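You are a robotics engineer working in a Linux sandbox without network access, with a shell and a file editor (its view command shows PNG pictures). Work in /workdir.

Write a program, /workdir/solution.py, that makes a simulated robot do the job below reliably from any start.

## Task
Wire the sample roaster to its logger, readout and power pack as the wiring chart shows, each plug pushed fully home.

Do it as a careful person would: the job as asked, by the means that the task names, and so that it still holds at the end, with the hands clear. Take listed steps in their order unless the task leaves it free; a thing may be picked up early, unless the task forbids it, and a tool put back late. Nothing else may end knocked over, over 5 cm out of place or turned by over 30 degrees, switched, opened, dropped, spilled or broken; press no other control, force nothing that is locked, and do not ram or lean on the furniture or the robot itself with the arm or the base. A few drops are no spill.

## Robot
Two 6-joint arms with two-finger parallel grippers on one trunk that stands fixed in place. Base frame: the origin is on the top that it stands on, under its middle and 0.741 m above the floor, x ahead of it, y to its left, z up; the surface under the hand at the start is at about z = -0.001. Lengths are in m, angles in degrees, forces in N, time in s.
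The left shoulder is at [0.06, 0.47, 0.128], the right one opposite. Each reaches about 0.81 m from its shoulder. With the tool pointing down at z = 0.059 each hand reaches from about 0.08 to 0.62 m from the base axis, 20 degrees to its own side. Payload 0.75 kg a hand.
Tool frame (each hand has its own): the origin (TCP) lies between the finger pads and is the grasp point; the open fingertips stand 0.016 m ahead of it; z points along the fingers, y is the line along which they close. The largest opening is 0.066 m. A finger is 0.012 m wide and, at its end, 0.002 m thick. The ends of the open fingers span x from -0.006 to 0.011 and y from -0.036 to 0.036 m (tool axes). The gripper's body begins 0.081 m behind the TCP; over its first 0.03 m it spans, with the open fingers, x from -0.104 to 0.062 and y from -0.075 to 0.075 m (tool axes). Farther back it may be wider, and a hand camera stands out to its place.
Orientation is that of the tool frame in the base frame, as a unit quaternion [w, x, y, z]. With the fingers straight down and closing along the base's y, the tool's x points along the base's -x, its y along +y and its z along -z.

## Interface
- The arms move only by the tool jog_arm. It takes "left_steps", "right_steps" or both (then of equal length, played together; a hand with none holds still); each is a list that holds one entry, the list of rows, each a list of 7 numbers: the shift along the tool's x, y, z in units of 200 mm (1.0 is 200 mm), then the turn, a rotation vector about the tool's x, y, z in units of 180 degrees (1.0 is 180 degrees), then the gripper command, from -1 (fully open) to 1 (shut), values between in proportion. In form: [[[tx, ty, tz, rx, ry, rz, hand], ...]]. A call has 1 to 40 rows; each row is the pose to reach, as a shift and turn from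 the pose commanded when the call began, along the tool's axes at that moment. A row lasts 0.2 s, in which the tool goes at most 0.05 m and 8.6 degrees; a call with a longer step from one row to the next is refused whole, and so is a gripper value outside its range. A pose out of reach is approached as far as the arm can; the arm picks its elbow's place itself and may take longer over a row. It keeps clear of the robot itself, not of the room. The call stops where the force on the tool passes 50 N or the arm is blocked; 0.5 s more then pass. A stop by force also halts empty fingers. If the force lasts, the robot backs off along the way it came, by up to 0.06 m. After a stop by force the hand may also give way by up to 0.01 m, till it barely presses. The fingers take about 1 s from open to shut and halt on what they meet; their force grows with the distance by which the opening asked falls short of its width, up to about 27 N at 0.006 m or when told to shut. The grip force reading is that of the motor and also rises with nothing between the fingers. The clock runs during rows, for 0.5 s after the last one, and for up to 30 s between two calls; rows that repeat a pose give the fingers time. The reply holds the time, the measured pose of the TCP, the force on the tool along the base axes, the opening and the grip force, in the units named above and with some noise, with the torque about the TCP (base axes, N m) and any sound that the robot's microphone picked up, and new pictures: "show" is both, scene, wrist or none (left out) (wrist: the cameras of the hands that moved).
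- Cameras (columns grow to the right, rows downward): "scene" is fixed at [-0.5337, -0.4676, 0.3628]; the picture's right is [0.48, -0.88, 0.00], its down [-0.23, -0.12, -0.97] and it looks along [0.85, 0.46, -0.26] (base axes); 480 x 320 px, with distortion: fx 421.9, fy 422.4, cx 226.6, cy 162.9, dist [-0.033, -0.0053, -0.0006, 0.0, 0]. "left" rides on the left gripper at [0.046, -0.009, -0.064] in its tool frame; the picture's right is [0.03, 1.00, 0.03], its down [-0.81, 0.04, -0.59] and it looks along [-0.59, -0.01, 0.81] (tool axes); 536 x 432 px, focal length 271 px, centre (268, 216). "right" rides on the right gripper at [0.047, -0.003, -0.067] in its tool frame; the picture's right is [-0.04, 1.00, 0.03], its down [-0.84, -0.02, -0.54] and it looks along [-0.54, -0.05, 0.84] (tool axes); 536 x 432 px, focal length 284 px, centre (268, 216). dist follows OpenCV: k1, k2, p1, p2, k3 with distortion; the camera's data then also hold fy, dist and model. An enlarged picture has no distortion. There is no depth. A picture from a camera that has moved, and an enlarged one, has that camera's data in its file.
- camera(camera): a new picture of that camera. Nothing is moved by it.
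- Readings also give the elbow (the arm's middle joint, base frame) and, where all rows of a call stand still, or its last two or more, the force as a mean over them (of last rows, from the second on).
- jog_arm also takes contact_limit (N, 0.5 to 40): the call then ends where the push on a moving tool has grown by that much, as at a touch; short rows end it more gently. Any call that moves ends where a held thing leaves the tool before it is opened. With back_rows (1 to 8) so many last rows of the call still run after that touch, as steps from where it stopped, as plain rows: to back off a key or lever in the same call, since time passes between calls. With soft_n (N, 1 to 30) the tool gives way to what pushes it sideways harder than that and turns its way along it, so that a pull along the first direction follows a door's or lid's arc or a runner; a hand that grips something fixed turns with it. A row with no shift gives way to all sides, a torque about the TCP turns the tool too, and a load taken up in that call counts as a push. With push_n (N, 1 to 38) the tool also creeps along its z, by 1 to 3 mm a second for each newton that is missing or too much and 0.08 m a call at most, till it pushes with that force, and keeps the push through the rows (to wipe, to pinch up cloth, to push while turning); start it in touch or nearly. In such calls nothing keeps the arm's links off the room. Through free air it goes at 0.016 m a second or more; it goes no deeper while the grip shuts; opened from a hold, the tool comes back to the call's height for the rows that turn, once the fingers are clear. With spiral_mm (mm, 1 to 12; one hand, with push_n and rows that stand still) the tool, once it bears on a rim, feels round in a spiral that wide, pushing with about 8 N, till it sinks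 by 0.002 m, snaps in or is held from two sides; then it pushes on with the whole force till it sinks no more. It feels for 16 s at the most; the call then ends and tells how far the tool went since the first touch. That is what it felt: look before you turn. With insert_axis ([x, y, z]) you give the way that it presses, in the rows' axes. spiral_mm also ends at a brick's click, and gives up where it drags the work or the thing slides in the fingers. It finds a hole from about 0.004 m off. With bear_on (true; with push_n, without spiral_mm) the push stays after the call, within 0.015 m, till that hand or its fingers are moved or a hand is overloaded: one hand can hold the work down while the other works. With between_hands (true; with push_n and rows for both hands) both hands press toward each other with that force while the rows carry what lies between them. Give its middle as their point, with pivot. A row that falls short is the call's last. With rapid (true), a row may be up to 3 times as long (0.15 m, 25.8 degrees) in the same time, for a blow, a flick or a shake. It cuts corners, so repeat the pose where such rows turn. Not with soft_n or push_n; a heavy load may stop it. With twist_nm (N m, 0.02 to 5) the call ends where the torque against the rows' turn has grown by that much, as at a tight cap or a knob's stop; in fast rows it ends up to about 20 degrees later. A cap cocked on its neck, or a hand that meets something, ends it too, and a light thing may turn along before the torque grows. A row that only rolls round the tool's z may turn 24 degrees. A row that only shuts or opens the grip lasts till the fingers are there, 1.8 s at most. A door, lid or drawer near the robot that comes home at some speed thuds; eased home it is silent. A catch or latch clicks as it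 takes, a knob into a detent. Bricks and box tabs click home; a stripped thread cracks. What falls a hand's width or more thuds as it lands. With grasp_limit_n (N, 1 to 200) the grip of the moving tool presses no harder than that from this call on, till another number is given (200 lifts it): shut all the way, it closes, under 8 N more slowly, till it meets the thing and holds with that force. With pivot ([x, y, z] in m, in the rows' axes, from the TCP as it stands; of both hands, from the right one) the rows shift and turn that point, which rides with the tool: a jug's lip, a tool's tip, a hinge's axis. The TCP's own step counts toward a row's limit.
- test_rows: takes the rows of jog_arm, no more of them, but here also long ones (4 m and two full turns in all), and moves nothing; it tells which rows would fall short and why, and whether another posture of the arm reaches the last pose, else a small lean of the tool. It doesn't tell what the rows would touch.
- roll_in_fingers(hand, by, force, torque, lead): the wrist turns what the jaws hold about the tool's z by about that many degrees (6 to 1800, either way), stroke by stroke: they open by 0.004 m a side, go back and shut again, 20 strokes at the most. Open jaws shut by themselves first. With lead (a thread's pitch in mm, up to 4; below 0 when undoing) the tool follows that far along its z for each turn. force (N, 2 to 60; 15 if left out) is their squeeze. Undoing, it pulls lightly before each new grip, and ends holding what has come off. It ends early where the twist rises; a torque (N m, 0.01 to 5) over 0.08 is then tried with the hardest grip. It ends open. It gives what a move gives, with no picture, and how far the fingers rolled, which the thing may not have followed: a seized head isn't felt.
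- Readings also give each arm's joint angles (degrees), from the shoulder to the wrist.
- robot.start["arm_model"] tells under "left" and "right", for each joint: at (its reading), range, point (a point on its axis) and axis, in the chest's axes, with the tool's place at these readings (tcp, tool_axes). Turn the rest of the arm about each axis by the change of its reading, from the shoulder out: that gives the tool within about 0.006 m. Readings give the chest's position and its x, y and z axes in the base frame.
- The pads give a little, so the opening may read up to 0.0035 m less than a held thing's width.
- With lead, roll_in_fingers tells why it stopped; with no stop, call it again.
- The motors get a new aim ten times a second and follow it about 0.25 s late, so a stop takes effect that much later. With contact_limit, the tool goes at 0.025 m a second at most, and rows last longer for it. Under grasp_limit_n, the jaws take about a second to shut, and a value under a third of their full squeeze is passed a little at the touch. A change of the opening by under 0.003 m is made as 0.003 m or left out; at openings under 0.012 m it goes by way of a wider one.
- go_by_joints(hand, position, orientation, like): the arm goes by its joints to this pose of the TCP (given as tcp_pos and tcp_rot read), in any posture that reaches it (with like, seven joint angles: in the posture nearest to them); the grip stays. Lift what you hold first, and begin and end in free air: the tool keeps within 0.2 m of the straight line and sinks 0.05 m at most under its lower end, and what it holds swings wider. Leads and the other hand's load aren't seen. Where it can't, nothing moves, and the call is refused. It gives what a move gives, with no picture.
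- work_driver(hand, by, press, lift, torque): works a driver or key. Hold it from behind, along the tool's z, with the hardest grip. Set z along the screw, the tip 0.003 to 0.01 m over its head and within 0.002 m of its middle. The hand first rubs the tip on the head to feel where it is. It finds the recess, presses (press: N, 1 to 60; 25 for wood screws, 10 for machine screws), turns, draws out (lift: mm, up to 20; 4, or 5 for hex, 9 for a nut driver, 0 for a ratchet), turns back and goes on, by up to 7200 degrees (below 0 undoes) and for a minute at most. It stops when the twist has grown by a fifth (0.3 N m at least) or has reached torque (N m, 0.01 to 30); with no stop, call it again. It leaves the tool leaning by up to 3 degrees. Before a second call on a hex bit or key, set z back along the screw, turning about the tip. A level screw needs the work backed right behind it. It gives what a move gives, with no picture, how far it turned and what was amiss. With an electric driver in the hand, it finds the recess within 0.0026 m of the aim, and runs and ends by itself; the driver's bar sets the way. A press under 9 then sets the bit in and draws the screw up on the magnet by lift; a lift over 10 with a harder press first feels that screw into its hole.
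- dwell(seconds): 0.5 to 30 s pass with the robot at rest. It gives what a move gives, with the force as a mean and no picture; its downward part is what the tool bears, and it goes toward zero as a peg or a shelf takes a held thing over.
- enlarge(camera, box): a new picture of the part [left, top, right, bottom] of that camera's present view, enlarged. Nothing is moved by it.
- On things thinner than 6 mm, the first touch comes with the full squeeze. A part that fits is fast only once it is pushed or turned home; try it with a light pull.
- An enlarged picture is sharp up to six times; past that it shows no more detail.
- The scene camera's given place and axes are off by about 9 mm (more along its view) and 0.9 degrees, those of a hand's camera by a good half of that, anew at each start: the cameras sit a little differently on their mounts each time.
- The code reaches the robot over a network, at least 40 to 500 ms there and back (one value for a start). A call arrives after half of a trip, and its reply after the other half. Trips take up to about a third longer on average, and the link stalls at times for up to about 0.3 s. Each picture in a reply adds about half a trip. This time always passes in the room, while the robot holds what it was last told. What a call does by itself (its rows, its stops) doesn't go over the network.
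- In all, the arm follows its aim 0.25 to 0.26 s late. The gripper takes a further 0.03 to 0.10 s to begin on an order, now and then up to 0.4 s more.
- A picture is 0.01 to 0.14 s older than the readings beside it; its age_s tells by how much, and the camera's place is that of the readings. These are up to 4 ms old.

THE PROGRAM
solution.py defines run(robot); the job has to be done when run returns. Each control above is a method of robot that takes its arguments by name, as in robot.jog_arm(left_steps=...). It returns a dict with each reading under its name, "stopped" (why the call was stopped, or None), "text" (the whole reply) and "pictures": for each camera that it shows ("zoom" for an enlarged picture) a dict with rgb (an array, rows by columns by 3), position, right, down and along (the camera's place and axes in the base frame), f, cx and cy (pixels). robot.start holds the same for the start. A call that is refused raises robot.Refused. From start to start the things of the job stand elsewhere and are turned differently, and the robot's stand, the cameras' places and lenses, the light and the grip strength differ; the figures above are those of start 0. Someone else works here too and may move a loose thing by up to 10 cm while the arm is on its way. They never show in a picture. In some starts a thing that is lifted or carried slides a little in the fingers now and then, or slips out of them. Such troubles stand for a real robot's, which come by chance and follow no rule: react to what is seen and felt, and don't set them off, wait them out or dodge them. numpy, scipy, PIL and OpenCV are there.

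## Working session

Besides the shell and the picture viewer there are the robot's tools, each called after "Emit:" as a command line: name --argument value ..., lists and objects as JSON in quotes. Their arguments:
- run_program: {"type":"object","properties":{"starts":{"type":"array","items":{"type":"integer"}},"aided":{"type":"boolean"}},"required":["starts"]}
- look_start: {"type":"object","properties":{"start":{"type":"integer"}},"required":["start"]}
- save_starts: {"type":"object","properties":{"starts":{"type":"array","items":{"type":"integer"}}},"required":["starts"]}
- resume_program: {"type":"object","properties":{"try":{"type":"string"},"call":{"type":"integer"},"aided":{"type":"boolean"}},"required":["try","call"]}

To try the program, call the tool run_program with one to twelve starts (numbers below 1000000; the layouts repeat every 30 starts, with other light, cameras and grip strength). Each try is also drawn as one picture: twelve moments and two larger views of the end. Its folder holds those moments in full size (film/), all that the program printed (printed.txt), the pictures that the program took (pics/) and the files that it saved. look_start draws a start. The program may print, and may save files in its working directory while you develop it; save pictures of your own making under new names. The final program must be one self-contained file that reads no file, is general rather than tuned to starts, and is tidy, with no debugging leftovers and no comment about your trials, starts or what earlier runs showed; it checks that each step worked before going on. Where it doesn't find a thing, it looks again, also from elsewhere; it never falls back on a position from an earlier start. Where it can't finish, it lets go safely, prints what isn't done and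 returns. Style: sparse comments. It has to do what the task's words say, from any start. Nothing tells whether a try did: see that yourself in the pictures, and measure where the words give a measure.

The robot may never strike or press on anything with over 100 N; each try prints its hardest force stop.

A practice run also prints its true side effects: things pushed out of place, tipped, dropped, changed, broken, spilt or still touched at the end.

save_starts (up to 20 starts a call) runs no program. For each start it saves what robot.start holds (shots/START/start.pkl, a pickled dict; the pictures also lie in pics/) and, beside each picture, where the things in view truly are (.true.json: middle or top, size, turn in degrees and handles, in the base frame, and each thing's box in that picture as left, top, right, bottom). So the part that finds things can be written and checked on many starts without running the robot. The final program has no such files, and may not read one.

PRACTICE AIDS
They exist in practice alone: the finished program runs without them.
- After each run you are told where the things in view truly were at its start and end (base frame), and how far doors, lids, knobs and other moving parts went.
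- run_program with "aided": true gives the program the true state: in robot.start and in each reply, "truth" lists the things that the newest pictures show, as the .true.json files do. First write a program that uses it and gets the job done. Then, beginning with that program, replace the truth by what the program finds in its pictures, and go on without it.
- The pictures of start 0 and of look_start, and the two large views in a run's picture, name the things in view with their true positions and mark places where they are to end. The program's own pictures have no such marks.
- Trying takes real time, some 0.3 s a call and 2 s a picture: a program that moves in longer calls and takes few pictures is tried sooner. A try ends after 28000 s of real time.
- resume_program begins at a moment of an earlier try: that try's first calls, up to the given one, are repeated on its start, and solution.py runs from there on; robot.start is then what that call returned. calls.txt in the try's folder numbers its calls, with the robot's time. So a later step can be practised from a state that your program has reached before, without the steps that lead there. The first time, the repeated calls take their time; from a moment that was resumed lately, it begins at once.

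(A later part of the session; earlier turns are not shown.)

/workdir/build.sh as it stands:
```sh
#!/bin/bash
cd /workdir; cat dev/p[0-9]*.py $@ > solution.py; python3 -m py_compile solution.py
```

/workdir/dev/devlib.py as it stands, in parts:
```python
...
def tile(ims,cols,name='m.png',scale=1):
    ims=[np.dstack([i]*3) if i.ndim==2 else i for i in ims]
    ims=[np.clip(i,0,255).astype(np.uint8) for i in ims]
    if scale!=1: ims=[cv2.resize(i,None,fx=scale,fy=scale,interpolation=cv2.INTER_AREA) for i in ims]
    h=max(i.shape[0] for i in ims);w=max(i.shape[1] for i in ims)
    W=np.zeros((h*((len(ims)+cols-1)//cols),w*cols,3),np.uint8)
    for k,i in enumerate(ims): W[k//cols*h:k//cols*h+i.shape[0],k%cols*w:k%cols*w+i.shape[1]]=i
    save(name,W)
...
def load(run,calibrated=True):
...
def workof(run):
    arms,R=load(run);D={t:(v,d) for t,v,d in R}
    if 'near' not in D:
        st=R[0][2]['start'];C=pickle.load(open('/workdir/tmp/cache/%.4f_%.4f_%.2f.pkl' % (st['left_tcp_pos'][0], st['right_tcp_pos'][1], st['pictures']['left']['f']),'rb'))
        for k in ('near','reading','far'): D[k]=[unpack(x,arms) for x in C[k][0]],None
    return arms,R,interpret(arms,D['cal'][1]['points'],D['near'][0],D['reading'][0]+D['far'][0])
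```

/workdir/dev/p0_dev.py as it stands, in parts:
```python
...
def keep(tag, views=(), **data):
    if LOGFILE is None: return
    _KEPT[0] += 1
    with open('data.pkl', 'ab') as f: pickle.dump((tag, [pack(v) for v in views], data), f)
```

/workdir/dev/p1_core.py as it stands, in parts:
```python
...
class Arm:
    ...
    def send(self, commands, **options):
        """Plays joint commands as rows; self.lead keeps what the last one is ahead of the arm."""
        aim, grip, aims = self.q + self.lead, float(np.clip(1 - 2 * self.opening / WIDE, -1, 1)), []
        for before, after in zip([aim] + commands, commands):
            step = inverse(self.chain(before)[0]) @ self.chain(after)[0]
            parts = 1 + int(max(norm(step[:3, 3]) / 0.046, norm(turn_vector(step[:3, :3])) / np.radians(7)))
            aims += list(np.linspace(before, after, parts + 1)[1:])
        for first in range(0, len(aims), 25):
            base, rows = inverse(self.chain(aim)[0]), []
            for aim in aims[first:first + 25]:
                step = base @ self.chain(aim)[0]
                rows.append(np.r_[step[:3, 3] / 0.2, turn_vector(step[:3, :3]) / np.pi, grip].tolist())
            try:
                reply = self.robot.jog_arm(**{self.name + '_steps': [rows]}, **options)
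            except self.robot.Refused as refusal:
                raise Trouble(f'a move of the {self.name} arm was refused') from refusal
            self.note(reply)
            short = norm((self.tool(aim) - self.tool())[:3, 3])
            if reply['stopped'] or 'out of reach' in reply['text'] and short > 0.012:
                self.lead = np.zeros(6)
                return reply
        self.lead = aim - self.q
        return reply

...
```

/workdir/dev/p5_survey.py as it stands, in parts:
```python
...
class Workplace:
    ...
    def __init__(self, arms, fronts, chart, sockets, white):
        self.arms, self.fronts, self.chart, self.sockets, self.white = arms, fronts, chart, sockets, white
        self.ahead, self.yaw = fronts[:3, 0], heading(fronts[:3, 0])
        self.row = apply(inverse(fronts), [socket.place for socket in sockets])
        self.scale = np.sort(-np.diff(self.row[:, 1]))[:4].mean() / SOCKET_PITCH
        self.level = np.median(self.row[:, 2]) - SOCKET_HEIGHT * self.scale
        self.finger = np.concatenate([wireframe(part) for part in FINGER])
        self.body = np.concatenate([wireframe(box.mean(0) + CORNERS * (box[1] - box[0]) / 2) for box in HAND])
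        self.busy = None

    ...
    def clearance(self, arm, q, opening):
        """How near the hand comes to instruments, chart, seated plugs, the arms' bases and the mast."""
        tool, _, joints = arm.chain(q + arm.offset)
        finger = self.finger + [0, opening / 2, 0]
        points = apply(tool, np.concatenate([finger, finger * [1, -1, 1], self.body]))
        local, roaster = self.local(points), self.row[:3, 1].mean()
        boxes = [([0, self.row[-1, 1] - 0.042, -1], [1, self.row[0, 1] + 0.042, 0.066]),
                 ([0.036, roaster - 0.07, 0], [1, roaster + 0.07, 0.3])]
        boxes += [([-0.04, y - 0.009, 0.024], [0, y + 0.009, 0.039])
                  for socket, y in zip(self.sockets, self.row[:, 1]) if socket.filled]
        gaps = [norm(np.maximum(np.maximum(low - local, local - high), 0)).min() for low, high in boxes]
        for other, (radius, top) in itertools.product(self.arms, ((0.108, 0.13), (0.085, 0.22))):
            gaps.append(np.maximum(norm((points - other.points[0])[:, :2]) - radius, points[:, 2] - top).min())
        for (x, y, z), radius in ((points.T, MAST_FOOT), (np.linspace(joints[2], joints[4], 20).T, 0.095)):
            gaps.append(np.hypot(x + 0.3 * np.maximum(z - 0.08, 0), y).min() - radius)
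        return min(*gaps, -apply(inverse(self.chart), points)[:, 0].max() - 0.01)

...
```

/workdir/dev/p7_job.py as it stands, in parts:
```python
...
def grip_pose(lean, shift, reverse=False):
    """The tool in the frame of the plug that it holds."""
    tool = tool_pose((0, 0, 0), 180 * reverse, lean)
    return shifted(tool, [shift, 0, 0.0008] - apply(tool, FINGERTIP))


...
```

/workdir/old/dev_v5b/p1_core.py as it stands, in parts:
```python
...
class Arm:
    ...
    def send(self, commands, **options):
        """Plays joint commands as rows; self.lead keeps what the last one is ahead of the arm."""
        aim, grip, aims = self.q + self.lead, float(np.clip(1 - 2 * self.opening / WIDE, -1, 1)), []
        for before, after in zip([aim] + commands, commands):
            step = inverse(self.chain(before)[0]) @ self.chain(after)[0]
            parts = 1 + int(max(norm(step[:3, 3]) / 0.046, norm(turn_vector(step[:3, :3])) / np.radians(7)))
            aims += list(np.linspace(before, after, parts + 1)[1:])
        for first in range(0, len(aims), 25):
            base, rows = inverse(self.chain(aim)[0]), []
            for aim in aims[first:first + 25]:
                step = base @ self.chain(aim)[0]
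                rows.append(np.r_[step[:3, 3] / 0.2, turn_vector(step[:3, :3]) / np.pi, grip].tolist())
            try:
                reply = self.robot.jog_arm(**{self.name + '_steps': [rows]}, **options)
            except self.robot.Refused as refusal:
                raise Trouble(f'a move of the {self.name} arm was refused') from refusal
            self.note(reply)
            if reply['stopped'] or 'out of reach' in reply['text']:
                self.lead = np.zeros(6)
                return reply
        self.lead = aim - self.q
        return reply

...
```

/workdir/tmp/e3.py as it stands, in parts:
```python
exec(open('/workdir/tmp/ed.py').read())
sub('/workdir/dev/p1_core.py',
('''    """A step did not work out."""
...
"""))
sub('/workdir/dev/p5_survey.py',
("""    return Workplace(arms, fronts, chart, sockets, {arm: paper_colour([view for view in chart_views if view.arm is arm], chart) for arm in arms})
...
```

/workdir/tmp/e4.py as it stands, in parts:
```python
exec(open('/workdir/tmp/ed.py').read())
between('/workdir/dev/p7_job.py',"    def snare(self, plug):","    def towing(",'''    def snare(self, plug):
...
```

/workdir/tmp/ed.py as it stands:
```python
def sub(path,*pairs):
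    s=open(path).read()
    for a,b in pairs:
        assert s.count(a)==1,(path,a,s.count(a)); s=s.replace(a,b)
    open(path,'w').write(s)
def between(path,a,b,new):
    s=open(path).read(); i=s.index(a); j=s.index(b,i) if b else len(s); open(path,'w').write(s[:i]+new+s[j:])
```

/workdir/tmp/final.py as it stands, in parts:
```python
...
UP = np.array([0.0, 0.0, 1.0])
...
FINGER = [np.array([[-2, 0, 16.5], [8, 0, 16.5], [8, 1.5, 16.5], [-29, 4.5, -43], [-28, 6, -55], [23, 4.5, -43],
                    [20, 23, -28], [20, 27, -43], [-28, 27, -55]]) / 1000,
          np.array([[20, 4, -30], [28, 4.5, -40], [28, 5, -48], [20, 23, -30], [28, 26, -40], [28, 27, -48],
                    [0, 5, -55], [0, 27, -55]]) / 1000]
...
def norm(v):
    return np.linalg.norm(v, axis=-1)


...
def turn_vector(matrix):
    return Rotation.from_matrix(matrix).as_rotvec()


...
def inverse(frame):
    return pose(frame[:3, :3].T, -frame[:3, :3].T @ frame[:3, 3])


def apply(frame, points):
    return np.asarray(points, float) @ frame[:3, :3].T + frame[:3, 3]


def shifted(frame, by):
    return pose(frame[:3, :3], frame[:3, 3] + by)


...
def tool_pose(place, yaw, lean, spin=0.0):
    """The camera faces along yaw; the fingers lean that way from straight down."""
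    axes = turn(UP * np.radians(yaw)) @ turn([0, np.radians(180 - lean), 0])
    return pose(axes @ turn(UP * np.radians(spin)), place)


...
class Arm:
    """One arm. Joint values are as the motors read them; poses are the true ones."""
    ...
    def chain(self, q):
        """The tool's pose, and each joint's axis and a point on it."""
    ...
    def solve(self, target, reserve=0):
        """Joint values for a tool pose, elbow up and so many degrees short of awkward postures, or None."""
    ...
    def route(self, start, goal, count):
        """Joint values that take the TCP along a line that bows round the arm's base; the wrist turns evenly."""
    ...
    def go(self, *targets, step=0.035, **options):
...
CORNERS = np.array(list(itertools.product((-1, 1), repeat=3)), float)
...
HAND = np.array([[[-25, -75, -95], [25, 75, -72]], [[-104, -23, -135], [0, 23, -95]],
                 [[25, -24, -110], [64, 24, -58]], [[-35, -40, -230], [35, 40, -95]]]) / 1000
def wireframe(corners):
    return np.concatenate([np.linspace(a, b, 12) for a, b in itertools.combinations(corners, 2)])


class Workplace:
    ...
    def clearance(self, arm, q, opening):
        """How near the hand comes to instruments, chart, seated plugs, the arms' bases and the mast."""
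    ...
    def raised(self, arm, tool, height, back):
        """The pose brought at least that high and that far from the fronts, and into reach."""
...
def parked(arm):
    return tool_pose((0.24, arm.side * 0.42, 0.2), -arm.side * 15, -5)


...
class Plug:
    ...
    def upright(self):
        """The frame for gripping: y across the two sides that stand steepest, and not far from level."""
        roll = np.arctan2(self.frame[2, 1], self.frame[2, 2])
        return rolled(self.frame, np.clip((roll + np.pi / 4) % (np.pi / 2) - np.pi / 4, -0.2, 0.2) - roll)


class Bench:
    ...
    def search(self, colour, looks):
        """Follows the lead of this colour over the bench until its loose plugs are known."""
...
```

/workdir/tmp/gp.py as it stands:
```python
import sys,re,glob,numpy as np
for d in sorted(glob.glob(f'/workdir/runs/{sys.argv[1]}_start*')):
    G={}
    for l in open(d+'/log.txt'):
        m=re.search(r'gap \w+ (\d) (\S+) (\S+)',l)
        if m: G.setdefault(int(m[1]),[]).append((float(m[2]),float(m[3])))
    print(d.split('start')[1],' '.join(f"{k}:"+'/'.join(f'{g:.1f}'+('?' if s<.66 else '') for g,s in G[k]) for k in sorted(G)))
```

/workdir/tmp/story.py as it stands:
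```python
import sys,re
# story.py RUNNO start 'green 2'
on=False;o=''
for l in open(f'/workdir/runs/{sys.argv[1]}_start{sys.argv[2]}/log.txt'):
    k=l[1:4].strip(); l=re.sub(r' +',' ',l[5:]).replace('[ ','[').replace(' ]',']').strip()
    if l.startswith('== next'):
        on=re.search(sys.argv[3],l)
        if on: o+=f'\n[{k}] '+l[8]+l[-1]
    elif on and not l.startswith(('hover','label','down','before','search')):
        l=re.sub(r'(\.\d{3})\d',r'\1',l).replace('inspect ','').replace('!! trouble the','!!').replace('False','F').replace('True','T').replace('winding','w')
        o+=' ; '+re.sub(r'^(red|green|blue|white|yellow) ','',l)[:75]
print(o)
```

```bash
cd /workdir && mkdir -p old/dev_v6b && cp dev/*.py old/dev_v6b/; python3 -W ignore tmp/ov.py 024 | cut -c1-400; python3 -W ignore tmp/gp.py 024 | cut -c1-200; cat runs/024_*/printed.txt | head; grep -h -B3 "limit at 64" runs/024_start176/log.txt | cut -c1-150
```

```text
164: b8P w9T w9.sss r0.ss g2. b8. g3. w7. b6. r4. y1.s y5. ++++++++++
174:s g2L g2. g3. b8. b6. r0. r4. w9. w7.. y1.(behind) y5. ++++++++++
175:sss g2Lsss b8. w9. w7^[!43 wait-g] g2.. g3. r0^T b6. w7. r0L r0^T r0.s r4^T r4. y1. y5.[~125reach] ++++++++++
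176:s b8. b6. g2. y1T g3^T[!48 noroom] g3^T y1. g3. y5^T y5. r0. r4. w9L w9.....(body) w7. ++++++++++
177: g2. b8. g3. b6. w9R r0L r0.s r4^[!65 wait-w] w9..... r4. w7. y1.s y5. ++++++++++
178: b8.. b6. g2L g2. g3. r0^T r0.[~62left] r4. w9. w7. y1. y5. ++++++++++
179: g2P b8. g2T b6. g2. g3^T g3. r0?. r4^T r4. y1^T y1L y1L y1?. y5. w9L w9.s w7. ++++++++++
180: b8. b6. g2. g3^Ts g3. r0..s r4. w9L y1L y1.s y5. w9L w9. w7. ++++++++++
181: b8. g2. g3. b6. r0^T r0L r0.s r4. y1[!74 r-notthere] y1L y1T y1.s y5.s w9. w7. ++++++++++
182: w9R g2. g3^[!28 wait-w] b8. y1L b6^[!44 wait-r] r0..s b6. w9T w9. g3^T w7^T w7. g3. r4. y1.s y5. ++++++++++
183: b8L g2. g3^[!30 wait-b] b8. g3^T b6. g3. r0. r4. w9.. w7. y1L y1.s y5. ++++++++++
184: g2. g3. b8[~31reach][~32reach][~33reach][!33 notdown] y1^Tsss b8[~46reach][!46 r-notthere]sss b6Tssssss r0.sss w9Lsss y1Lsss y1.ss r4^[!103 wait-b] b6. r4. w9. b8T[~129reach] b8. w7. y5. ++++++++++
164 0:0.1/0.2 1:-0.0/0.0 2:-0.3/0.0 3:0.7/0.7 4:0.0/0.1 5:0.2 6:-0.1/-0.1 7:0.3/0.2 8:-0.1/-0.1 9:0.1/-0.0
174 0:-0.2/-0.2 1:4.0/0.0/0.0 2:0.1/0.3 3:-0.2/-0.1 4:-0.1/0.0 5:0.2 6:0.1/0.1 7:-0.0/0.0 8:0.1/0.1 9:0.2/0.3
175 0:-0.2/0.1 1:0.3/0.5 2:0.3/0.6 3:0.2/0.5 4:0.5/0.6 5:0.4 6:-0.2/-0.1 7:0.1/0.2 8:0.1/0.1 9:0.2/0.3
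176 0:-0.3/-0.2 1:-0.1/0.0 2:-0.0/0.0 3:-0.0/-0.1 4:0.1/0.0 5:-0.0/0.1 6:0.2/-0.0 7:0.1 8:0.3/0.4 9:1.6/-0.1/-0.1
177 0:-0.2/-0.2 1:-0.1/0.2 2:0.1/0.2 3:-0.2/0.0 4:-0.2/-0.0 5:-0.1 6:-0.1/-0.0 7:0.2/0.2 8:-0.0/0.1 9:0.7/0.6
178 0:0.0/0.3 1:-0.2/0.0 2:-0.1/0.0 3:-0.1/-0.1 4:-0.1/-0.1 5:0.0 6:-0.0/0.0 7:0.1/0.1 8:-0.0/-0.0 9:-0.0/0.0
179 0:0.3/0.2 1:-0.0/0.0 2:-0.0/-0.1 3:0.5/0.6 4:0.3/0.6 5:-0.0/-0.0 6:0.3/0.8 7:0.0 8:0.3/0.3 9:0.2/0.2
180 0:0.1/0.2 1:-0.0/-0.0 2:0.1/0.1 3:-0.1/0.1 4:-0.0/-0.0 5:0.1/0.1 6:0.1/0.1 7:0.1 8:0.1/0.1 9:0.1/0.1
181 0:0.0/0.1 1:-0.0/0.1 2:0.0/0.3 3:0.6/0.7 4:0.3/0.4 5:0.0/0.0 6:0.3/0.4 7:0.1 8:0.3/0.5 9:0.3/0.2
182 0:-0.1/0.0 1:0.2/0.1 2:-0.2/0.2 3:0.3/0.6 4:0.3/0.5 5:0.1 6:0.1/0.1 7:-0.1/0.0 8:0.1/0.2 9:-0.0/-0.0
183 0:-0.2/-0.0 1:-0.1/-0.0 2:-0.1/-0.1 3:0.3/0.4 4:0.2/0.4 5:-0.0 6:0.4/0.6 7:0.1/0.1 8:0.4/0.7 9:0.1/0.1
184 0:0.3/0.2 1:0.1/0.2 2:0.2/0.3 3:-0.2/-0.0 4:0.0/0.1 5:0.4 6:0.0/0.1 7:0.1/0.1 8:0.0/0.1 9:-0.0/0.0
[110]     press 17.5 [ 9.7  0.5 -2.9] 
[110]       f [-28.  -2.   9.] [26.  4.  0.] [43.  2. -5.]
[110]     press 25.0 [14.4  0.6 -2.1] *
[110]    ~ 781.4 ['stopped in row 6 (right hand): the force on the tool passed its limit at 64 N (the readings are from after the stop);  one']
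```

```bash
cd /workdir; grep -h "out of reach" runs/024*/log.txt | cut -c1-220; python3 tmp/story.py 024 184 'blue 8' | sed 's/ f \[[^;]*;//g; s/ press[^;]*;//g; s/ ~[^;]*;/ ~;/g' | cut -c1-330; python3 tmp/story.py 024 181 'yellow 1' | cut -c1-330 | head -3;  python3 tmp/story.py 024 175 'yellow 5' | cut -c1-330; python3 tmp/story.py 024 178 'red 0' | sed 's/ f \[[^;]*;//g' | cut -c1-800; for s in 176 177; do python3 tmp/story.py 024 $s 'white 9' | sed 's/ f \[[^;]*;//g' | tail -1 | cut -c1-1500; done
```

```text
[125]    ~ 848.9 ['left hand out of reach, : row 1 (row 1: the arm is stretched; short by 0.021 m and 2.0 degrees)']
[ 31]    ~ 226.9 ["right hand out of reach, : row 22 (row 22: the arm would meet the robot's body; short by 0.021 m and 0.0 degrees)"]
[ 32]    ~ 228.2 ["right hand out of reach, : row 2 (row 2: the arm would meet the robot's body; short by 0.005 m and 0.0 degrees)"]
[ 33]    ~ 229.5 ["right hand out of reach, : row 2 (row 2: the arm would meet the robot's body; short by 0.01 m and 1.0 degrees)"]
[ 46]    ~ 309.8 ["right hand out of reach, : row 25 (row 25: the arm would meet the robot's body; short by 0.02 m and 0.0 degrees)"]
[129]    ~ 784.9 ["right hand out of reach, : row 20 (row 20: the arm would meet the robot's body; short by 0.015 m and 0.0 degrees)"]

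[29] b8 ; [0.181 -0.398 0.001] -104 0.92 d [-0.137 0.007] ; grip 0.02 right 25 0 F w -91 hind 0.0 ; ~; ~; ~; miss [-2.8 -0.2 36.5] ; !! fingers do not get down beside the blue plug
[44] b8 ; [0.180 -0.402 0.001] -103 0.95 d [-0.137 0.007] ; grip 0.38 right 35 0.003 F w -91 hind 0.0 ; ~; !! right arm did not get where it was sent
[126] b8 ; [0.186 -0.404 0.001] -82 0.95 d [-0.131 0.007] ; tow 0.09 3 right [0.013 0.038 0.] beyond 0.0 ; ~; aside 81 -0.2 0.0 ; cord 2.7
[131] b8 ; [0.196 -0.369 0.001] -75 0.92 d [-0.128 0.007] ; grip 0.02 right 25 0 F w -63 hind 0.0 ; miss [0.9 -0.1 -0.7] ; shut 14.9 roll -0.0 ; held [2.8 -0.4 16.8] [-0.2 -1.5 -0.4] 0.96 ; sight [0. -0.23 0.3] 0.97 ; advance [0.8 -0.2 -0.3] for 0.1 0.0 -0.0 ; home 17.5 [9.7 -0.1 -0.8] * ; gap blue 8 0.01 1.0 right tilt -1.3 0.8

[72] y1 ; [0.212 0.199 0.003] 112 0.9 d [-0.244 0.007] ; grip 1.21 right 40 0 F w 108 hind 0.0 ; !! right arm did not get where it was sent
[76] y1 ; [0.212 0.199 0.003] 112 0.98 d [-0.244 0.007] ; grip 1.31 left 25 0.003 T w 108 hind 0.001 ; miss [0.3 -1. 0.2] ; shut 14.9 roll 0.01 ; spot ready 108 0 0 ; lay down [0.227 0.186 0.003] 4

[119] y5 ; [0.190 -0.128 0.007] -99 0.99 d [-0.252 0.006] ; grip 0.08 left 25 0 F w -96 hind 0.0 ; miss [0.6 -0.8 -0.4] ; shut 15.3 roll 0.0 ; held [2.4 0.6 16.] [-0.1 -0.8 -0.] 1.0 ; sight [0. 0.42 -0.3] 0.96 ; advance [-0.5 -1.2 0.3] for 0.1 0.0 -0.0 ; f [-13. 13. -1.] [-32. 69. -14.] [53. -78. 8.] ; press 10 [4.1 -0.3 0.2] ; 

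[50] r0 ; [0.369 0.157 0.001] 109 0.98 d [-0.112 0.006] ; snare 0.015 green ; tow 0.12 4 left [-0.02 -0.088 0.] beyond 0.015 ; aside 67 1.3 0.0 ; cord 2.7
[56] r0 ; [0.365 0.081 0.001] 110 0.99 d [-0.105 0.006] ; grip 0.52 left 25 -0.008 F w 117 hind 0.0 ; miss [-1.1 -0. 1.2] ; shut 15.1 roll 0.0 ; held [-5.6 0.7 22.5] [-0.8 -1.1 -0.] 0.95 ; sight [0. -0.49 -0.01] 0.97 ; advance [1.2 -0.4 -0.2] for 0.1 0.0 -0.0 ; press 10 [7.8 -0. 1.7] ; press 10.0 [12.4 0. 1.4] * ; ~ 432.1 ['stopped in row 7 (left hand): the held thing left the tool; one'] ; home 17.5 [32.2 3.2 11.8] * ; gap red 0 0.03 0.99 left tilt -1.4 1.1
[102] w9 ; [0.222 -0.362 0.008] -7 0.96 d [-0.157 0.007] ; grip 0.66 right 10 -0.004 F w -2 hind 0.0 ; miss [-0.4 -0.3 -0.6] ; shut 15.1 roll -0.0 ; held [-2.4 -0.4 17.3] [0.2 -0.6 0.5] 0.88 ; sight [-0. -0.08 -0.39] 0.93 ; advance [0.1 0.2 -0.4] for 0.1 -0.0 -0.0 ; press 10 [0.8 0.4 -1.2] ; advance [0.7 0.2 -1.2] for 0.2 -0.0 0.2 ; press 10 [0.9 0.2 -3.9] ; advance [0.9 0.4 -0.7] for 0.5 -0.1 0.3 ; press 10 [3.7 0.4 -1.9] ; press 10.0 [4.6 0.2 -3.] ; press 17.5 [7.5 0.2 -5.4] ; held [0. -0.3 16.2] [0.3 -3.2 0.5] 0.87 ; sight [-0. 0.09 0.06] 0.94 ; advance [-0.1 0.5 -1.2] for 0.1 -0.0 -0.1 ; press 10 [0.2 0.8 -2.6] ; advance [0.2 -0.4 -1.4] for 0.2 0.0 -0.1 ; press 10 [4.2 0.2 -0.3] ; press 10.0 [5.3 0.5 -2.1] ; press 17.5 [8.8 0.4 -3.] ; press 17.5 [9.7 0.5 -2.9] ; press 25.0 [14.4 0.6 -2.1] * ; ~ 781.4 ['stopped in row 6 (right hand): the force on the tool passed its l ; home 32.5 [14.4 0.5 -2.] * ; gap white 9 1.56 0.98 right tilt 1.9 -1.1 ; regrip -0.005 15.4 ; shove 14 [-6.3 -0. -1.] T ; shove 23 [-1.9 -0.3 0.3] T ; shove 31 [4.4 0.1 1.1] T ; gap white 9 -0.06 0.99 right tilt -0.8 0.1
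[65] w9 ; [0.238 -0.328 -0.000] -88 0.92 d [-0.09 0.006] ; grip 0.09 right 20 0 F w -73 hind 0.0 ; miss [-0.6 -0.1 -0.2] ; shut 15.0 roll -0.0 ; held [3. -0.2 16.4] [0.7 0.2 -0.] 0.94 ; sight [0. -0.05 0.21] 0.97 ; advance [0.4 -0.3 -1.5] for 0.1 0.0 -0.1 ; press 10 [0.4 -0.1 -1.1] ; advance [0.4 1. -0.4] for -0.1 0.1 0.4 ; press 10 [1. 1.2 -0.1] ; advance [0.8 1.4 -0.9] for 0.1 -0.1 0.5 ; press 10 [0.5 1.2 -1.2] ; held [3. -0.2 16.] [0.1 -1. -0.3] 0.96 ; sight [0. 0.15 -0.16] 0.97 ; advance [0. 0.4 -0.9] for 0.1 -0.0 -0.1 ; press 10 [0.4 0.6 -0.7] ; advance [0.3 0.1 0.2] for -0.2 -0.3 0.3 ; press 10 [3.1 0.1 0.7] ; press 10.0 [4.2 0.3 0.6] ; press 17.5 [7.8 -0.1 0.5] * ; ~ 510.2 ['stopped in row 7 (right hand): the force on the tool passed its l ; home 25.0 [7.9 -0.2 0.3] * ; gap white 9 0.7 1.0 right tilt 0.2 -0.9
```

```bash
cd /workdir && cat > tmp/q4.py <<'E'
exec(open('/workdir/dev/devlib.py').read())
def log(*a): pass
for run,k,lean in (('024_start184',30,25),('022_start154',37,25),('022_start156',52,40)):
    arms,R,work=workof('/workdir/runs/'+run); a=arms[1]
    p=Plug('blue',R[k][2]['plug']); print(run,R[k][0],a.points[:2].round(3).tolist())
    t0=p.upright()@grip_pose(lean,0)
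    for tool in (t0,shifted(t0,.04*UP),work.raised(a,shifted(t0,.04*UP),.1,-1)):
        q=a.solve(tool); T,_,J=a.chain(q); P=apply(T,np.r_[work.finger,work.body]); r=norm((P-a.points[0])[:,:2]); i=r.argmin()
        print(tool[:3,3].round(3),np.degrees(q).round(),round(work.clearance(a,q,.032),3),'near',r[i].round(3),P[i].round(3),'elbow',J[2].round(3),'wrist',J[4].round(3))
E
python3 -W ignore tmp/q4.py; ls dev/main_*; sed -n 1,40p dev/main_m.py
```

```text
024_start184 inspect [[0.06, -0.47, 0.08], [0.06, -0.47, 0.128]]
[ 0.183 -0.395  0.018] [ 46.  -7. 148. -14.  63. 154.] 0.004 near 0.101 [ 0.159 -0.451  0.153] elbow [ 0.077 -0.452  0.433] wrist [ 0.209 -0.318  0.199]
[ 0.183 -0.395  0.058] [ 46. -14. 145. -13.  74. 152.] 0.007 near 0.1 [ 0.158 -0.45   0.193] elbow [ 0.049 -0.481  0.434] wrist [ 0.209 -0.318  0.239]
[ 0.2   -0.385  0.094] [ 44. -15. 137. -13.  82. 149.] 0.028 near 0.119 [ 0.175 -0.44   0.229] elbow [ 0.044 -0.485  0.433] wrist [ 0.226 -0.307  0.275]
022_start154 inspect [[0.06, -0.47, 0.08], [0.06, -0.47, 0.128]]
[ 0.183 -0.395  0.018] [ 46.  -6. 148. -14.  63. 156.] 0.007 near 0.098 [ 0.156 -0.449  0.153] elbow [ 0.078 -0.452  0.433] wrist [ 0.209 -0.317  0.199]
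[ 0.183 -0.395  0.058] [ 46. -14. 144. -13.  74. 154.] 0.007 near 0.098 [ 0.155 -0.449  0.193] elbow [ 0.05  -0.48   0.433] wrist [ 0.21  -0.317  0.239]
[ 0.192 -0.39   0.094] [ 45. -17. 139. -13.  83. 151.] 0.019 near 0.107 [ 0.163 -0.443  0.229] elbow [ 0.038 -0.492  0.432] wrist [ 0.218 -0.312  0.275]
022_start156 inspect [[0.06, -0.47, 0.08], [0.06, -0.47, 0.128]]
[ 0.171 -0.385  0.021] [ 61.   2. 145. -15.  69. 158.] 0.006 near 0.109 [ 0.152 -0.411  0.157] elbow [ 0.095 -0.407  0.425] wrist [ 0.173 -0.264  0.174]
[ 0.171 -0.385  0.061] [ 61.  -5. 142. -14.  79. 155.] 0.006 near 0.11 [ 0.153 -0.411  0.196] elbow [ 0.075 -0.443  0.432] wrist [ 0.174 -0.264  0.213]
[ 0.187 -0.372  0.1  ] [ 59.  -8. 136. -15.  88. 151.] 0.03 near 0.128 [ 0.11  -0.352  0.173] elbow [ 0.068 -0.456  0.433] wrist [ 0.19  -0.251  0.251]
dev/main_c.py
dev/main_f.py
dev/main_m.py
dev/main_survey.py
dev/main_x.py
dev/main_x1.py


def run(robot):
    keep('start', start=robot.start)
    arms = [Arm(robot, name) for name in ('left', 'right')]
    for a in arms: a.go(parked(a))
    rng = np.random.default_rng(1)
    rec = []
    for arm in arms:
        vs = []
        for p, yaw, lean in (((0.28, 0.25, 0.15), -120, 60), ((0.3, 0.25, 0.3), -125, 80), ((0.2, 0.27, 0.3), -110, 30)):
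            t = tool_pose((p[0], p[1] * arm.side, p[2]), yaw * arm.side, lean)
            if arm.solve(t) is not None:
                arm.go(t); vs.append(arm.look())
        keep('mast', vs)
        arm.go(tool_pose((0.3, 0.1 * arm.side, 0.15), 0, 10))
        n = 0
        while n < 130:
            t = tool_pose((rng.uniform(0.0, 0.27), rng.uniform(-0.2, 0.25) * arm.side, rng.choice([0.02, 0.02, 0.08, 0.18])), rng.uniform(-130, 130), rng.uniform(-15, 40))
            q = arm.solve(t)
            if q is None: continue
            n += 1
            base = inverse(arm.chain(arm.q + arm.lead)[0]); rows = []
            for c in arm.route(arm.q, q, 8):
                s = base @ arm.chain(c)[0]; rows.append(np.r_[s[:3, 3] / 0.2, turn_vector(s[:3, :3]) / np.pi, -1].tolist())
            try: r = robot.test_rows(**{arm.name + '_steps': [rows]})['text']
            except robot.Refused as e: r = 'refused ' + str(e)
            rec.append((arm.name, q, r))
        arm.go(parked(arm))
    keep('tests', rec=rec)
```

```bash
cd /workdir && cat > dev/main_b.py <<'E'


def run(robot):
    keep('start', start=robot.start)
    arms = [Arm(robot, name) for name in ('left', 'right')]
    for a in arms: a.go(parked(a))
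    rng = np.random.default_rng(int(robot.start['left_tcp_pos'][0] * 1e4))
    rec = []
    arm = arms[1]
    arm.go(tool_pose((0.3, -0.25, 0.15), 0, 10))
    n = 0
    while n < 150:
        a = rng.uniform(-0.2, 1.8); out = np.array([np.cos(a), np.sin(a), 0])
        t = tool_pose(arm.points[0] * [1, 1, 0] + rng.choice([0.02, 0.06, 0.1, 0.15]) * UP, np.degrees(a) + rng.uniform(-175, 175), rng.uniform(-25, 45))
        qs = [arm.solve(shifted(t, r * out)) for r in np.arange(0.26, 0.09, -0.007)]
        qs = list(itertools.takewhile(lambda q: q is not None, qs))
        if len(qs) < 13: continue
        n += 1
        qs = arm.route(arm.q, qs[0], 8) + qs[1:]
        base = inverse(arm.chain(arm.q + arm.lead)[0]); rows = []
        for c in qs:
            s = base @ arm.chain(c)[0]; rows.append(np.r_[s[:3, 3] / 0.2, turn_vector(s[:3, :3]) / np.pi, -1].tolist())
        try: r = robot.test_rows(**{arm.name + '_steps': [rows]})['text']
        except robot.Refused as e: r = 'refused ' + str(e)
        rec.append((qs, r))
    keep('tests', rec=rec)
E
./build.sh dev/main_b.py
```

```text
(no output)
```

Emit:
run_program --starts '[184,154]' --aided true

```text
start 184: the program ran to its end; ended at 30 s after 153 calls; force stops 0; side effects: none; picture: runs/025_start184/film.png
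truly, at the start (base frame, m): red lead middle [0.324, 0.036, -0.002]; red plug middle [0.412, 0.244, 0.001], turned -9.0 degrees; red plug middle [0.214, -0.165, 0.001], turned 156.0 degrees; yellow lead middle [0.156, -0.028, -0.003]; yellow plug middle [0.285, 0.144, 0.001], turned -7.0 degrees; yellow plug middle [0.026, -0.186, 0.001], turned -169.0 degrees; green lead middle [0.316, -0.025, -0.002]; green plug middle [0.34, 0.167, 0.001], turned -6.0 degrees; green plug middle [0.284, -0.215, 0.001], turned 171.0 degrees; blue lead middle [0.223, -0.237, -0.001]; blue plug middle [0.252, -0.069, 0.007], turned -5.0 degrees; blue plug middle [0.176, -0.4, 0.001], turned 166.0 degrees; white lead middle [0.235, -0.107, -0.002]; white plug middle [0.246, 0.088, 0.001], turned 12.0 degrees; white plug middle [0.163, -0.274, 0.001], turned 115.0 degrees; wiring chart middle [0.521, -0.255, 0.164], turned -102.0 degrees
truly, at the end (base frame, m): red lead middle [0.324, 0.036, -0.002]; red plug middle [0.412, 0.244, 0.001], turned -9.0 degrees; yellow lead middle [0.156, -0.028, -0.003]; yellow plug middle [0.285, 0.144, 0.001], turned -7.0 degrees; yellow plug middle [0.026, -0.186, 0.001], turned -169.0 degrees; green lead middle [0.316, -0.025, -0.002]; green plug middle [0.34, 0.167, 0.001], turned -6.0 degrees; green plug middle [0.284, -0.215, 0.001], turned 171.0 degrees; blue lead middle [0.223, -0.237, -0.001]; blue plug middle [0.252, -0.069, 0.007], turned -5.0 degrees; blue plug middle [0.176, -0.4, 0.001], turned 166.0 degrees; white lead middle [0.235, -0.107, -0.002]; white plug middle [0.246, 0.088, 0.001], turned 12.0 degrees; tube cap middle [0.252, 0.488, 0.002], turned -98.0 degrees; wiring chart middle [0.521, -0.255, 0.164], turned -102.0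 degrees; tube cap middle [0.242, 0.298, 0.002], turned -149.0 degrees

start 154: the program ran to its end; ended at 74 s after 153 calls; force stops 0; side effects: none; picture: runs/025_start154/film.png
truly, at the start (base frame, m): red lead middle [0.323, 0.035, -0.002]; red plug middle [0.412, 0.244, 0.001], turned -9.0 degrees; red plug middle [0.209, -0.164, 0.001], turned 154.0 degrees; yellow lead middle [0.157, -0.029, -0.003]; yellow plug middle [0.285, 0.145, 0.001], turned -7.0 degrees; yellow plug middle [0.016, -0.192, 0.001], turned 179.0 degrees; green lead middle [0.315, -0.024, -0.002]; green plug middle [0.34, 0.167, 0.001], turned -7.0 degrees; green plug middle [0.284, -0.215, 0.001], turned 171.0 degrees; blue lead middle [0.223, -0.236, -0.001]; blue plug middle [0.251, -0.068, 0.007], turned -5.0 degrees; blue plug middle [0.176, -0.4, 0.001], turned 164.0 degrees; white lead middle [0.233, -0.107, -0.002]; white plug middle [0.251, 0.09, 0.001], turned 4.0 degrees; white plug middle [0.163, -0.276, 0.001], turned 117.0 degrees; tube cap middle [0.362, 0.447, 0.002], turned -141.0 degrees
truly, at the end (base frame, m): red lead middle [0.323, 0.035, -0.002]; red plug middle [0.412, 0.244, 0.001], turned -9.0 degrees; red plug middle [0.209, -0.164, 0.001], turned 154.0 degrees; yellow lead middle [0.157, -0.029, -0.003]; yellow plug middle [0.285, 0.145, 0.001], turned -7.0 degrees; yellow plug middle [0.016, -0.192, 0.001], turned 179.0 degrees; green lead middle [0.315, -0.024, -0.002]; green plug middle [0.34, 0.167, 0.001], turned -7.0 degrees; green plug middle [0.284, -0.215, 0.001], turned 171.0 degrees; blue lead middle [0.223, -0.236, -0.001]; blue plug middle [0.251, -0.068, 0.007], turned -5.0 degrees; blue plug middle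 [0.176, -0.4, 0.001], turned 164.0 degrees; white lead middle [0.233, -0.107, -0.002]; white plug middle [0.251, 0.09, 0.001], turned 4.0 degrees; white plug middle [0.163, -0.276, 0.001], turned 117.0 degrees; tube cap middle [0.252, 0.488, 0.002], turned -98.0 degrees
```

```bash
cd /workdir && cat > tmp/q5.py <<'E'
exec(open('/workdir/dev/devlib.py').read())
import re,collections
rec=[]
for s in (184,154):
    arms,R=load(f'/workdir/runs/025_start{s}'); rec+=R[1][2]['rec']
a=arms[1]
C=collections.Counter(re.sub(r'[0-9.]+','N',r)[:230] for q,r in rec)
for k,v in C.most_common(6): print(v,repr(k))
print([r for q,r in rec if 'body' in r][0][:600])
E
python3 -W ignore tmp/q5.py
```

```text
52 'every row is in reach'
28 "right hand would fall short: row N, N, N, N, N, N, N (row N: the arm would meet the robot's body; short by N m and N degrees; no clear posture reaches the last pose from here)"
28 "right hand would fall short: row N, N, N, N, N, N, N, N (row N: the arm would meet the robot's body; short by N m and N degrees; no clear posture reaches the last pose from here)"
23 "right hand would fall short: row N, N, N, N, N, N (row N: the arm would meet the robot's body; short by N m and N degrees; no clear posture reaches the last pose from here)"
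22 "right hand would fall short: row N, N, N, N, N, N, N, N, N, N (row N: the arm would meet the robot's body; short by N m and N degrees; no clear posture reaches the last pose from here)"
20 "right hand would fall short: row N, N, N, N, N (row N: the arm would meet the robot's body; short by N m and N degrees; no clear posture reaches the last pose from here)"
right hand would fall short: row 32 (row 32: the arm would meet the robot's body; short by 0.005 m and 0.0 degrees; no clear posture reaches the last pose from here; it does with the tool turned by [-1.0, 13.0, -8.0] degrees about the base axes)
```

```bash
cd /workdir && cat > tmp/q5.py <<'E'
exec(open('/workdir/dev/devlib.py').read())
import re,collections
rec=[]
for s in (184,154):
    arms,R=load(f'/workdir/runs/025_start{s}'); rec+=R[1][2]['rec']
a=arms[1]
fin=np.concatenate([wireframe(p) for p in FINGER])+[0,.033,0]
parts=[np.r_[fin,fin*[1,-1,1]]]+[wireframe(b.mean(0)+CORNERS*(b[1]-b[0])/2) for b in HAND]
good=[];bad=[]
for qs,r in rec:
    m=re.search(r'row (\d+): the arm would meet',r)
    if m:
        n=int(m[1])-1
        if n>8: good.append(qs[n-1]);bad.append(qs[n])
    elif 'every' in r: good.append(qs[-1])
def rz(q,P):
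    P=apply(a.chain(q)[0],P); return np.c_[norm((P-a.points[0])[:,:2]),P[:,2]]
if __name__=='__main__':
  ims=[]
  for k,P in enumerate(parts):
    im=np.full((700,320,3),255,np.uint8)
    for q in good:
        for r,z in rz(q,P): cv2.circle(im,(int(r*1500),690-int(z*1500)),1,(170,220,170),-1)
    for q in bad:
        d=[rz(q,Q) for Q in parts]; j=np.argmin([x[:,0].min() for x in d])
        if j==k: r,z=d[k][d[k][:,0].argmin()]; cv2.circle(im,(int(r*1500),690-int(z*1500)),3,(255,0,0),-1)
    for g in np.arange(0,.45,.05): cv2.line(im,(0,690-int(g*1500)),(320,690-int(g*1500)),(0,0,0));cv2.line(im,(int(g*1500),0),(int(g*1500),700),(0,0,0))
    ims.append(im)
  tile(ims,5); print(len(good),len(bad))
E
python3 -W ignore tmp/q5.py
```

```text
263 211
```

View /workdir/tmp/m.png

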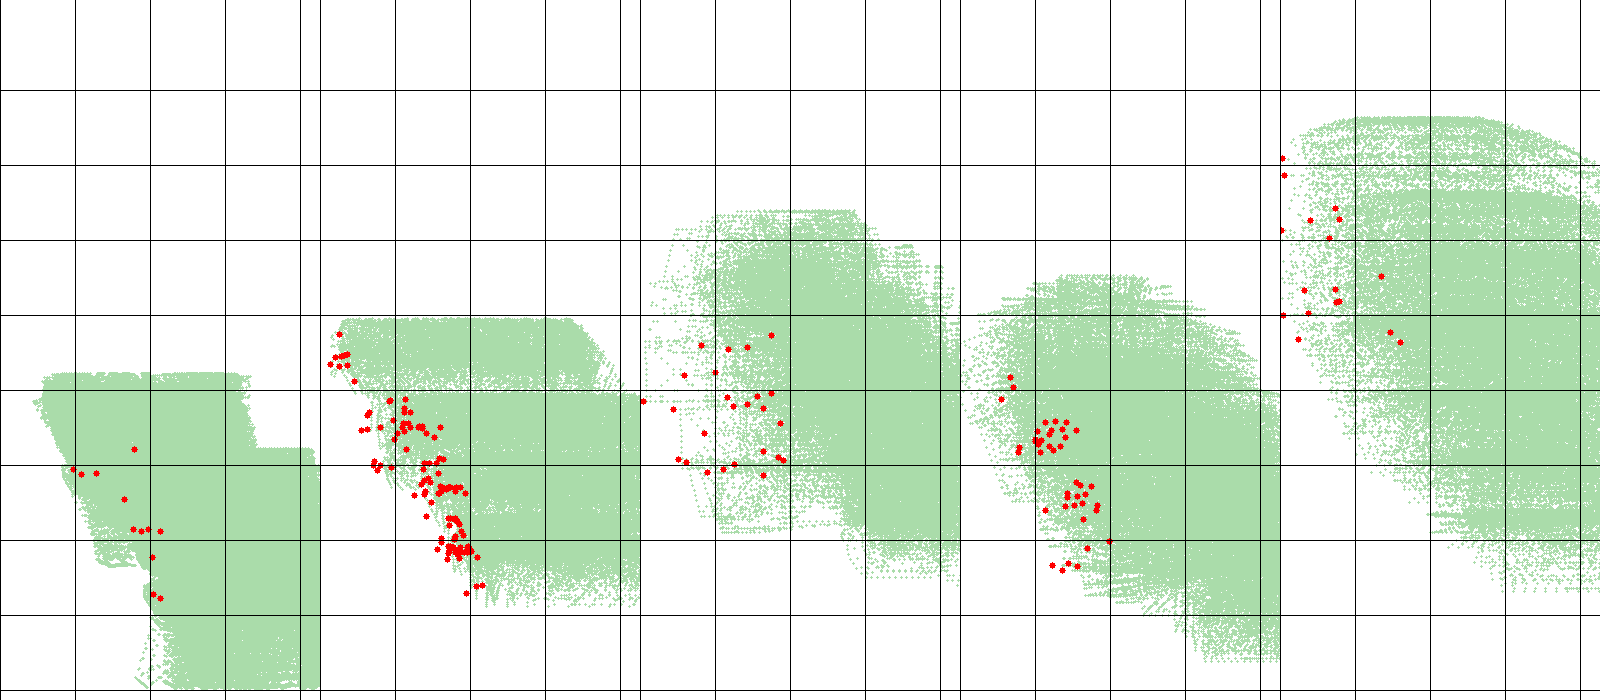

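```bash
cd /workdir && cat > tmp/q6.py <<'E'
__name__='x'
exec(open('/workdir/tmp/q5.py').read())
ALL=np.concatenate(parts)
def cl(q):
    d=rz(q,ALL); return min(np.maximum(d[:,0]-r,d[:,1]-t).min() for r,t in ((.108,.13),(.085,.22)))
for q in sorted(bad,key=lambda q:-cl(q))[:14]: print('bad ',round(cl(q),3),np.degrees(q).round(),a.chain(q)[0][:3,3].round(3))
print('good similar')
G=[q for qs,r in rec for q in qs[8:(int(m[1])-1 if (m:=re.search(r'row (\d+):',r)) else None)]]
for t in ([46,-14,145,-13,74,152],[61,-5,142,-14,79,155]):
    for q in sorted(G,key=lambda q:norm((np.degrees(q)-t)*[.1,1,2,.5,.5,.3]))[:4]: print(round(cl(q),3),np.degrees(q).round())
E
python3 -W ignore tmp/q6.py
```

```text
  File "/workdir/tmp/q6.py", line 8
    G=[q for qs,r in rec for q in qs[8:(int(m[1])-1 if (m:=re.search(r'row (\d+):',r)) else None)]]
                                                        ^^^^^^^^^^^^^^^^^^^^^^^^^^^^^
SyntaxError: assignment expression cannot be used in a comprehension iterable expression
```

```bash
cd /workdir && python3 - <<'E'
s=open('tmp/q6.py').read()
s=s.replace("G=[q for qs,r in rec for q in qs[8:(int(m[1])-1 if (m:=re.search(r'row (\\d+):',r)) else None)]]","def first(r):\n    m=re.search(r'row (\\d+):',r); return int(m[1])-1 if m else None\nG=[q for qs,r in rec for q in qs[8:first(r)]]")
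open('tmp/q6.py','w').write(s)
E
python3 -W ignore tmp/q6.py
```

```text
bad  0.0 [ -33.   -5.  153.   47.   55. -142.] [ 0.256 -0.454  0.02 ]
bad  -0.001 [120.  -4. 147. -15.  65. 161.] [ 0.034 -0.331  0.02 ]
bad  -0.001 [ 62.  -3. 142. -24.  80. 158.] [ 0.188 -0.396  0.06 ]
bad  -0.001 [  21.   -2.  141.   19.   82. -162.] [ 0.153 -0.364  0.06 ]
bad  -0.002 [-16. -18. 146.   7.  72.  15.] [ 0.193 -0.485  0.06 ]
bad  -0.003 [   6.   -1.  151.   41.   60. -149.] [ 0.19  -0.341  0.02 ]
bad  -0.003 [138.  -2. 153. -47.  58. 148.] [ 0.036 -0.282  0.02 ]
bad  -0.004 [ 43.  -7. 142.  -5.  81. 174.] [ 0.158 -0.401  0.06 ]
bad  -0.005 [ 32. -20. 148.   2.  73.   4.] [ 0.159 -0.402  0.06 ]
bad  -0.005 [  20.   -9.  145.   26.   75. -151.] [ 0.152 -0.345  0.06 ]
bad  -0.005 [ 67.  -3. 147. -15.  66. 163.] [ 0.152 -0.372  0.02 ]
bad  -0.006 [ 61. -16. 152.   8.  53.  32.] [ 0.114 -0.325  0.02 ]
bad  -0.007 [ 48. -10. 138. -16.  91. 161.] [ 0.183 -0.416  0.1  ]
bad  -0.007 [  28.   -2.  148.   28.   64. -153.] [ 0.143 -0.331  0.02 ]
good similar
-0.006 [ 40. -13. 146. -22.  72. 147.]
0.001 [ 74. -17. 145. -15.  68. 145.]
0.001 [ 39. -12. 144. -22.  72. 146.]
0.006 [ 74. -15. 144. -15.  68. 144.]
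0.006 [ 61.  -2. 141. -24.  80. 157.]
0.004 [ 94.  -8. 141.  -8.  79. 169.]
-0.003 [ 94.  -9. 143.  -8.  79. 169.]
0.011 [ 93.  -7. 140.  -9.  79. 168.]
```

```bash
cd /workdir && cat > tmp/e5.py <<'E'
exec(open('/workdir/tmp/ed.py').read())
sub('/workdir/dev/p1_core.py',
("""            short = norm((self.tool(aim) - self.tool())[:3, 3])
            if reply['stopped'] or 'out of reach' in reply['text'] and short > 0.012:
""","""            if reply['stopped'] or 'out of reach' in reply['text']:
"""))
sub('/workdir/dev/p5_survey.py',
("        self.body = np.concatenate([wireframe(box.mean(0) + CORNERS * (box[1] - box[0]) / 2) for box in HAND])\n",
 "        self.body = [wireframe(box.mean(0) + CORNERS * (box[1] - box[0]) / 2) for box in HAND]\n"),
("np.concatenate([finger, finger * [1, -1, 1], self.body]))","np.concatenate([finger, finger * [1, -1, 1], *self.body]))"),
("""        for other, (radius, top) in itertools.product(self.arms, ((0.108, 0.13), (0.085, 0.22))):
            gaps.append(np.maximum(norm((points - other.points[0])[:, :2]) - radius, points[:, 2] - top).min())
""","""        bases = (points, 0.108, 0.13), (points, 0.085, 0.22), (apply(tool, self.body[1]), 0.1, 0.24)
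        for other, (part, radius, top) in itertools.product(self.arms, bases):
            gaps.append(np.maximum(norm((part - other.points[0])[:, :2]) - radius, part[:, 2] - top).min())
"""))
E
python3 tmp/e5.py; sed -i 's/np.r_\[work.finger,work.body\]/np.concatenate([work.finger,*work.body])/' tmp/q4.py; python3 -W ignore tmp/q4.py | cut -c1-80
```

```text
024_start184 inspect [[0.06, -0.47, 0.08], [0.06, -0.47, 0.128]]
[ 0.183 -0.395  0.018] [ 46.  -7. 148. -14.  63. 154.] -0.003 near 0.101 [ 0.159
[ 0.183 -0.395  0.058] [ 46. -14. 145. -13.  74. 152.] -0.003 near 0.1 [ 0.158 -
[ 0.2   -0.385  0.094] [ 44. -15. 137. -13.  82. 149.] 0.016 near 0.119 [ 0.175 
022_start154 inspect [[0.06, -0.47, 0.08], [0.06, -0.47, 0.128]]
[ 0.183 -0.395  0.018] [ 46.  -6. 148. -14.  63. 156.] -0.005 near 0.098 [ 0.156
[ 0.183 -0.395  0.058] [ 46. -14. 144. -13.  74. 154.] -0.005 near 0.098 [ 0.155
[ 0.2   -0.384  0.094] [ 44. -15. 137. -13.  82. 151.] 0.014 near 0.116 [ 0.172 
022_start156 inspect [[0.06, -0.47, 0.08], [0.06, -0.47, 0.128]]
[ 0.171 -0.385  0.021] [ 61.   2. 145. -15.  69. 158.] 0.006 near 0.109 [ 0.152 
[ 0.171 -0.385  0.061] [ 61.  -5. 142. -14.  79. 155.] 0.006 near 0.11 [ 0.153 -
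[ 0.187 -0.372  0.1  ] [ 59.  -8. 136. -15.  88. 151.] 0.03 near 0.128 [ 0.11  -
```

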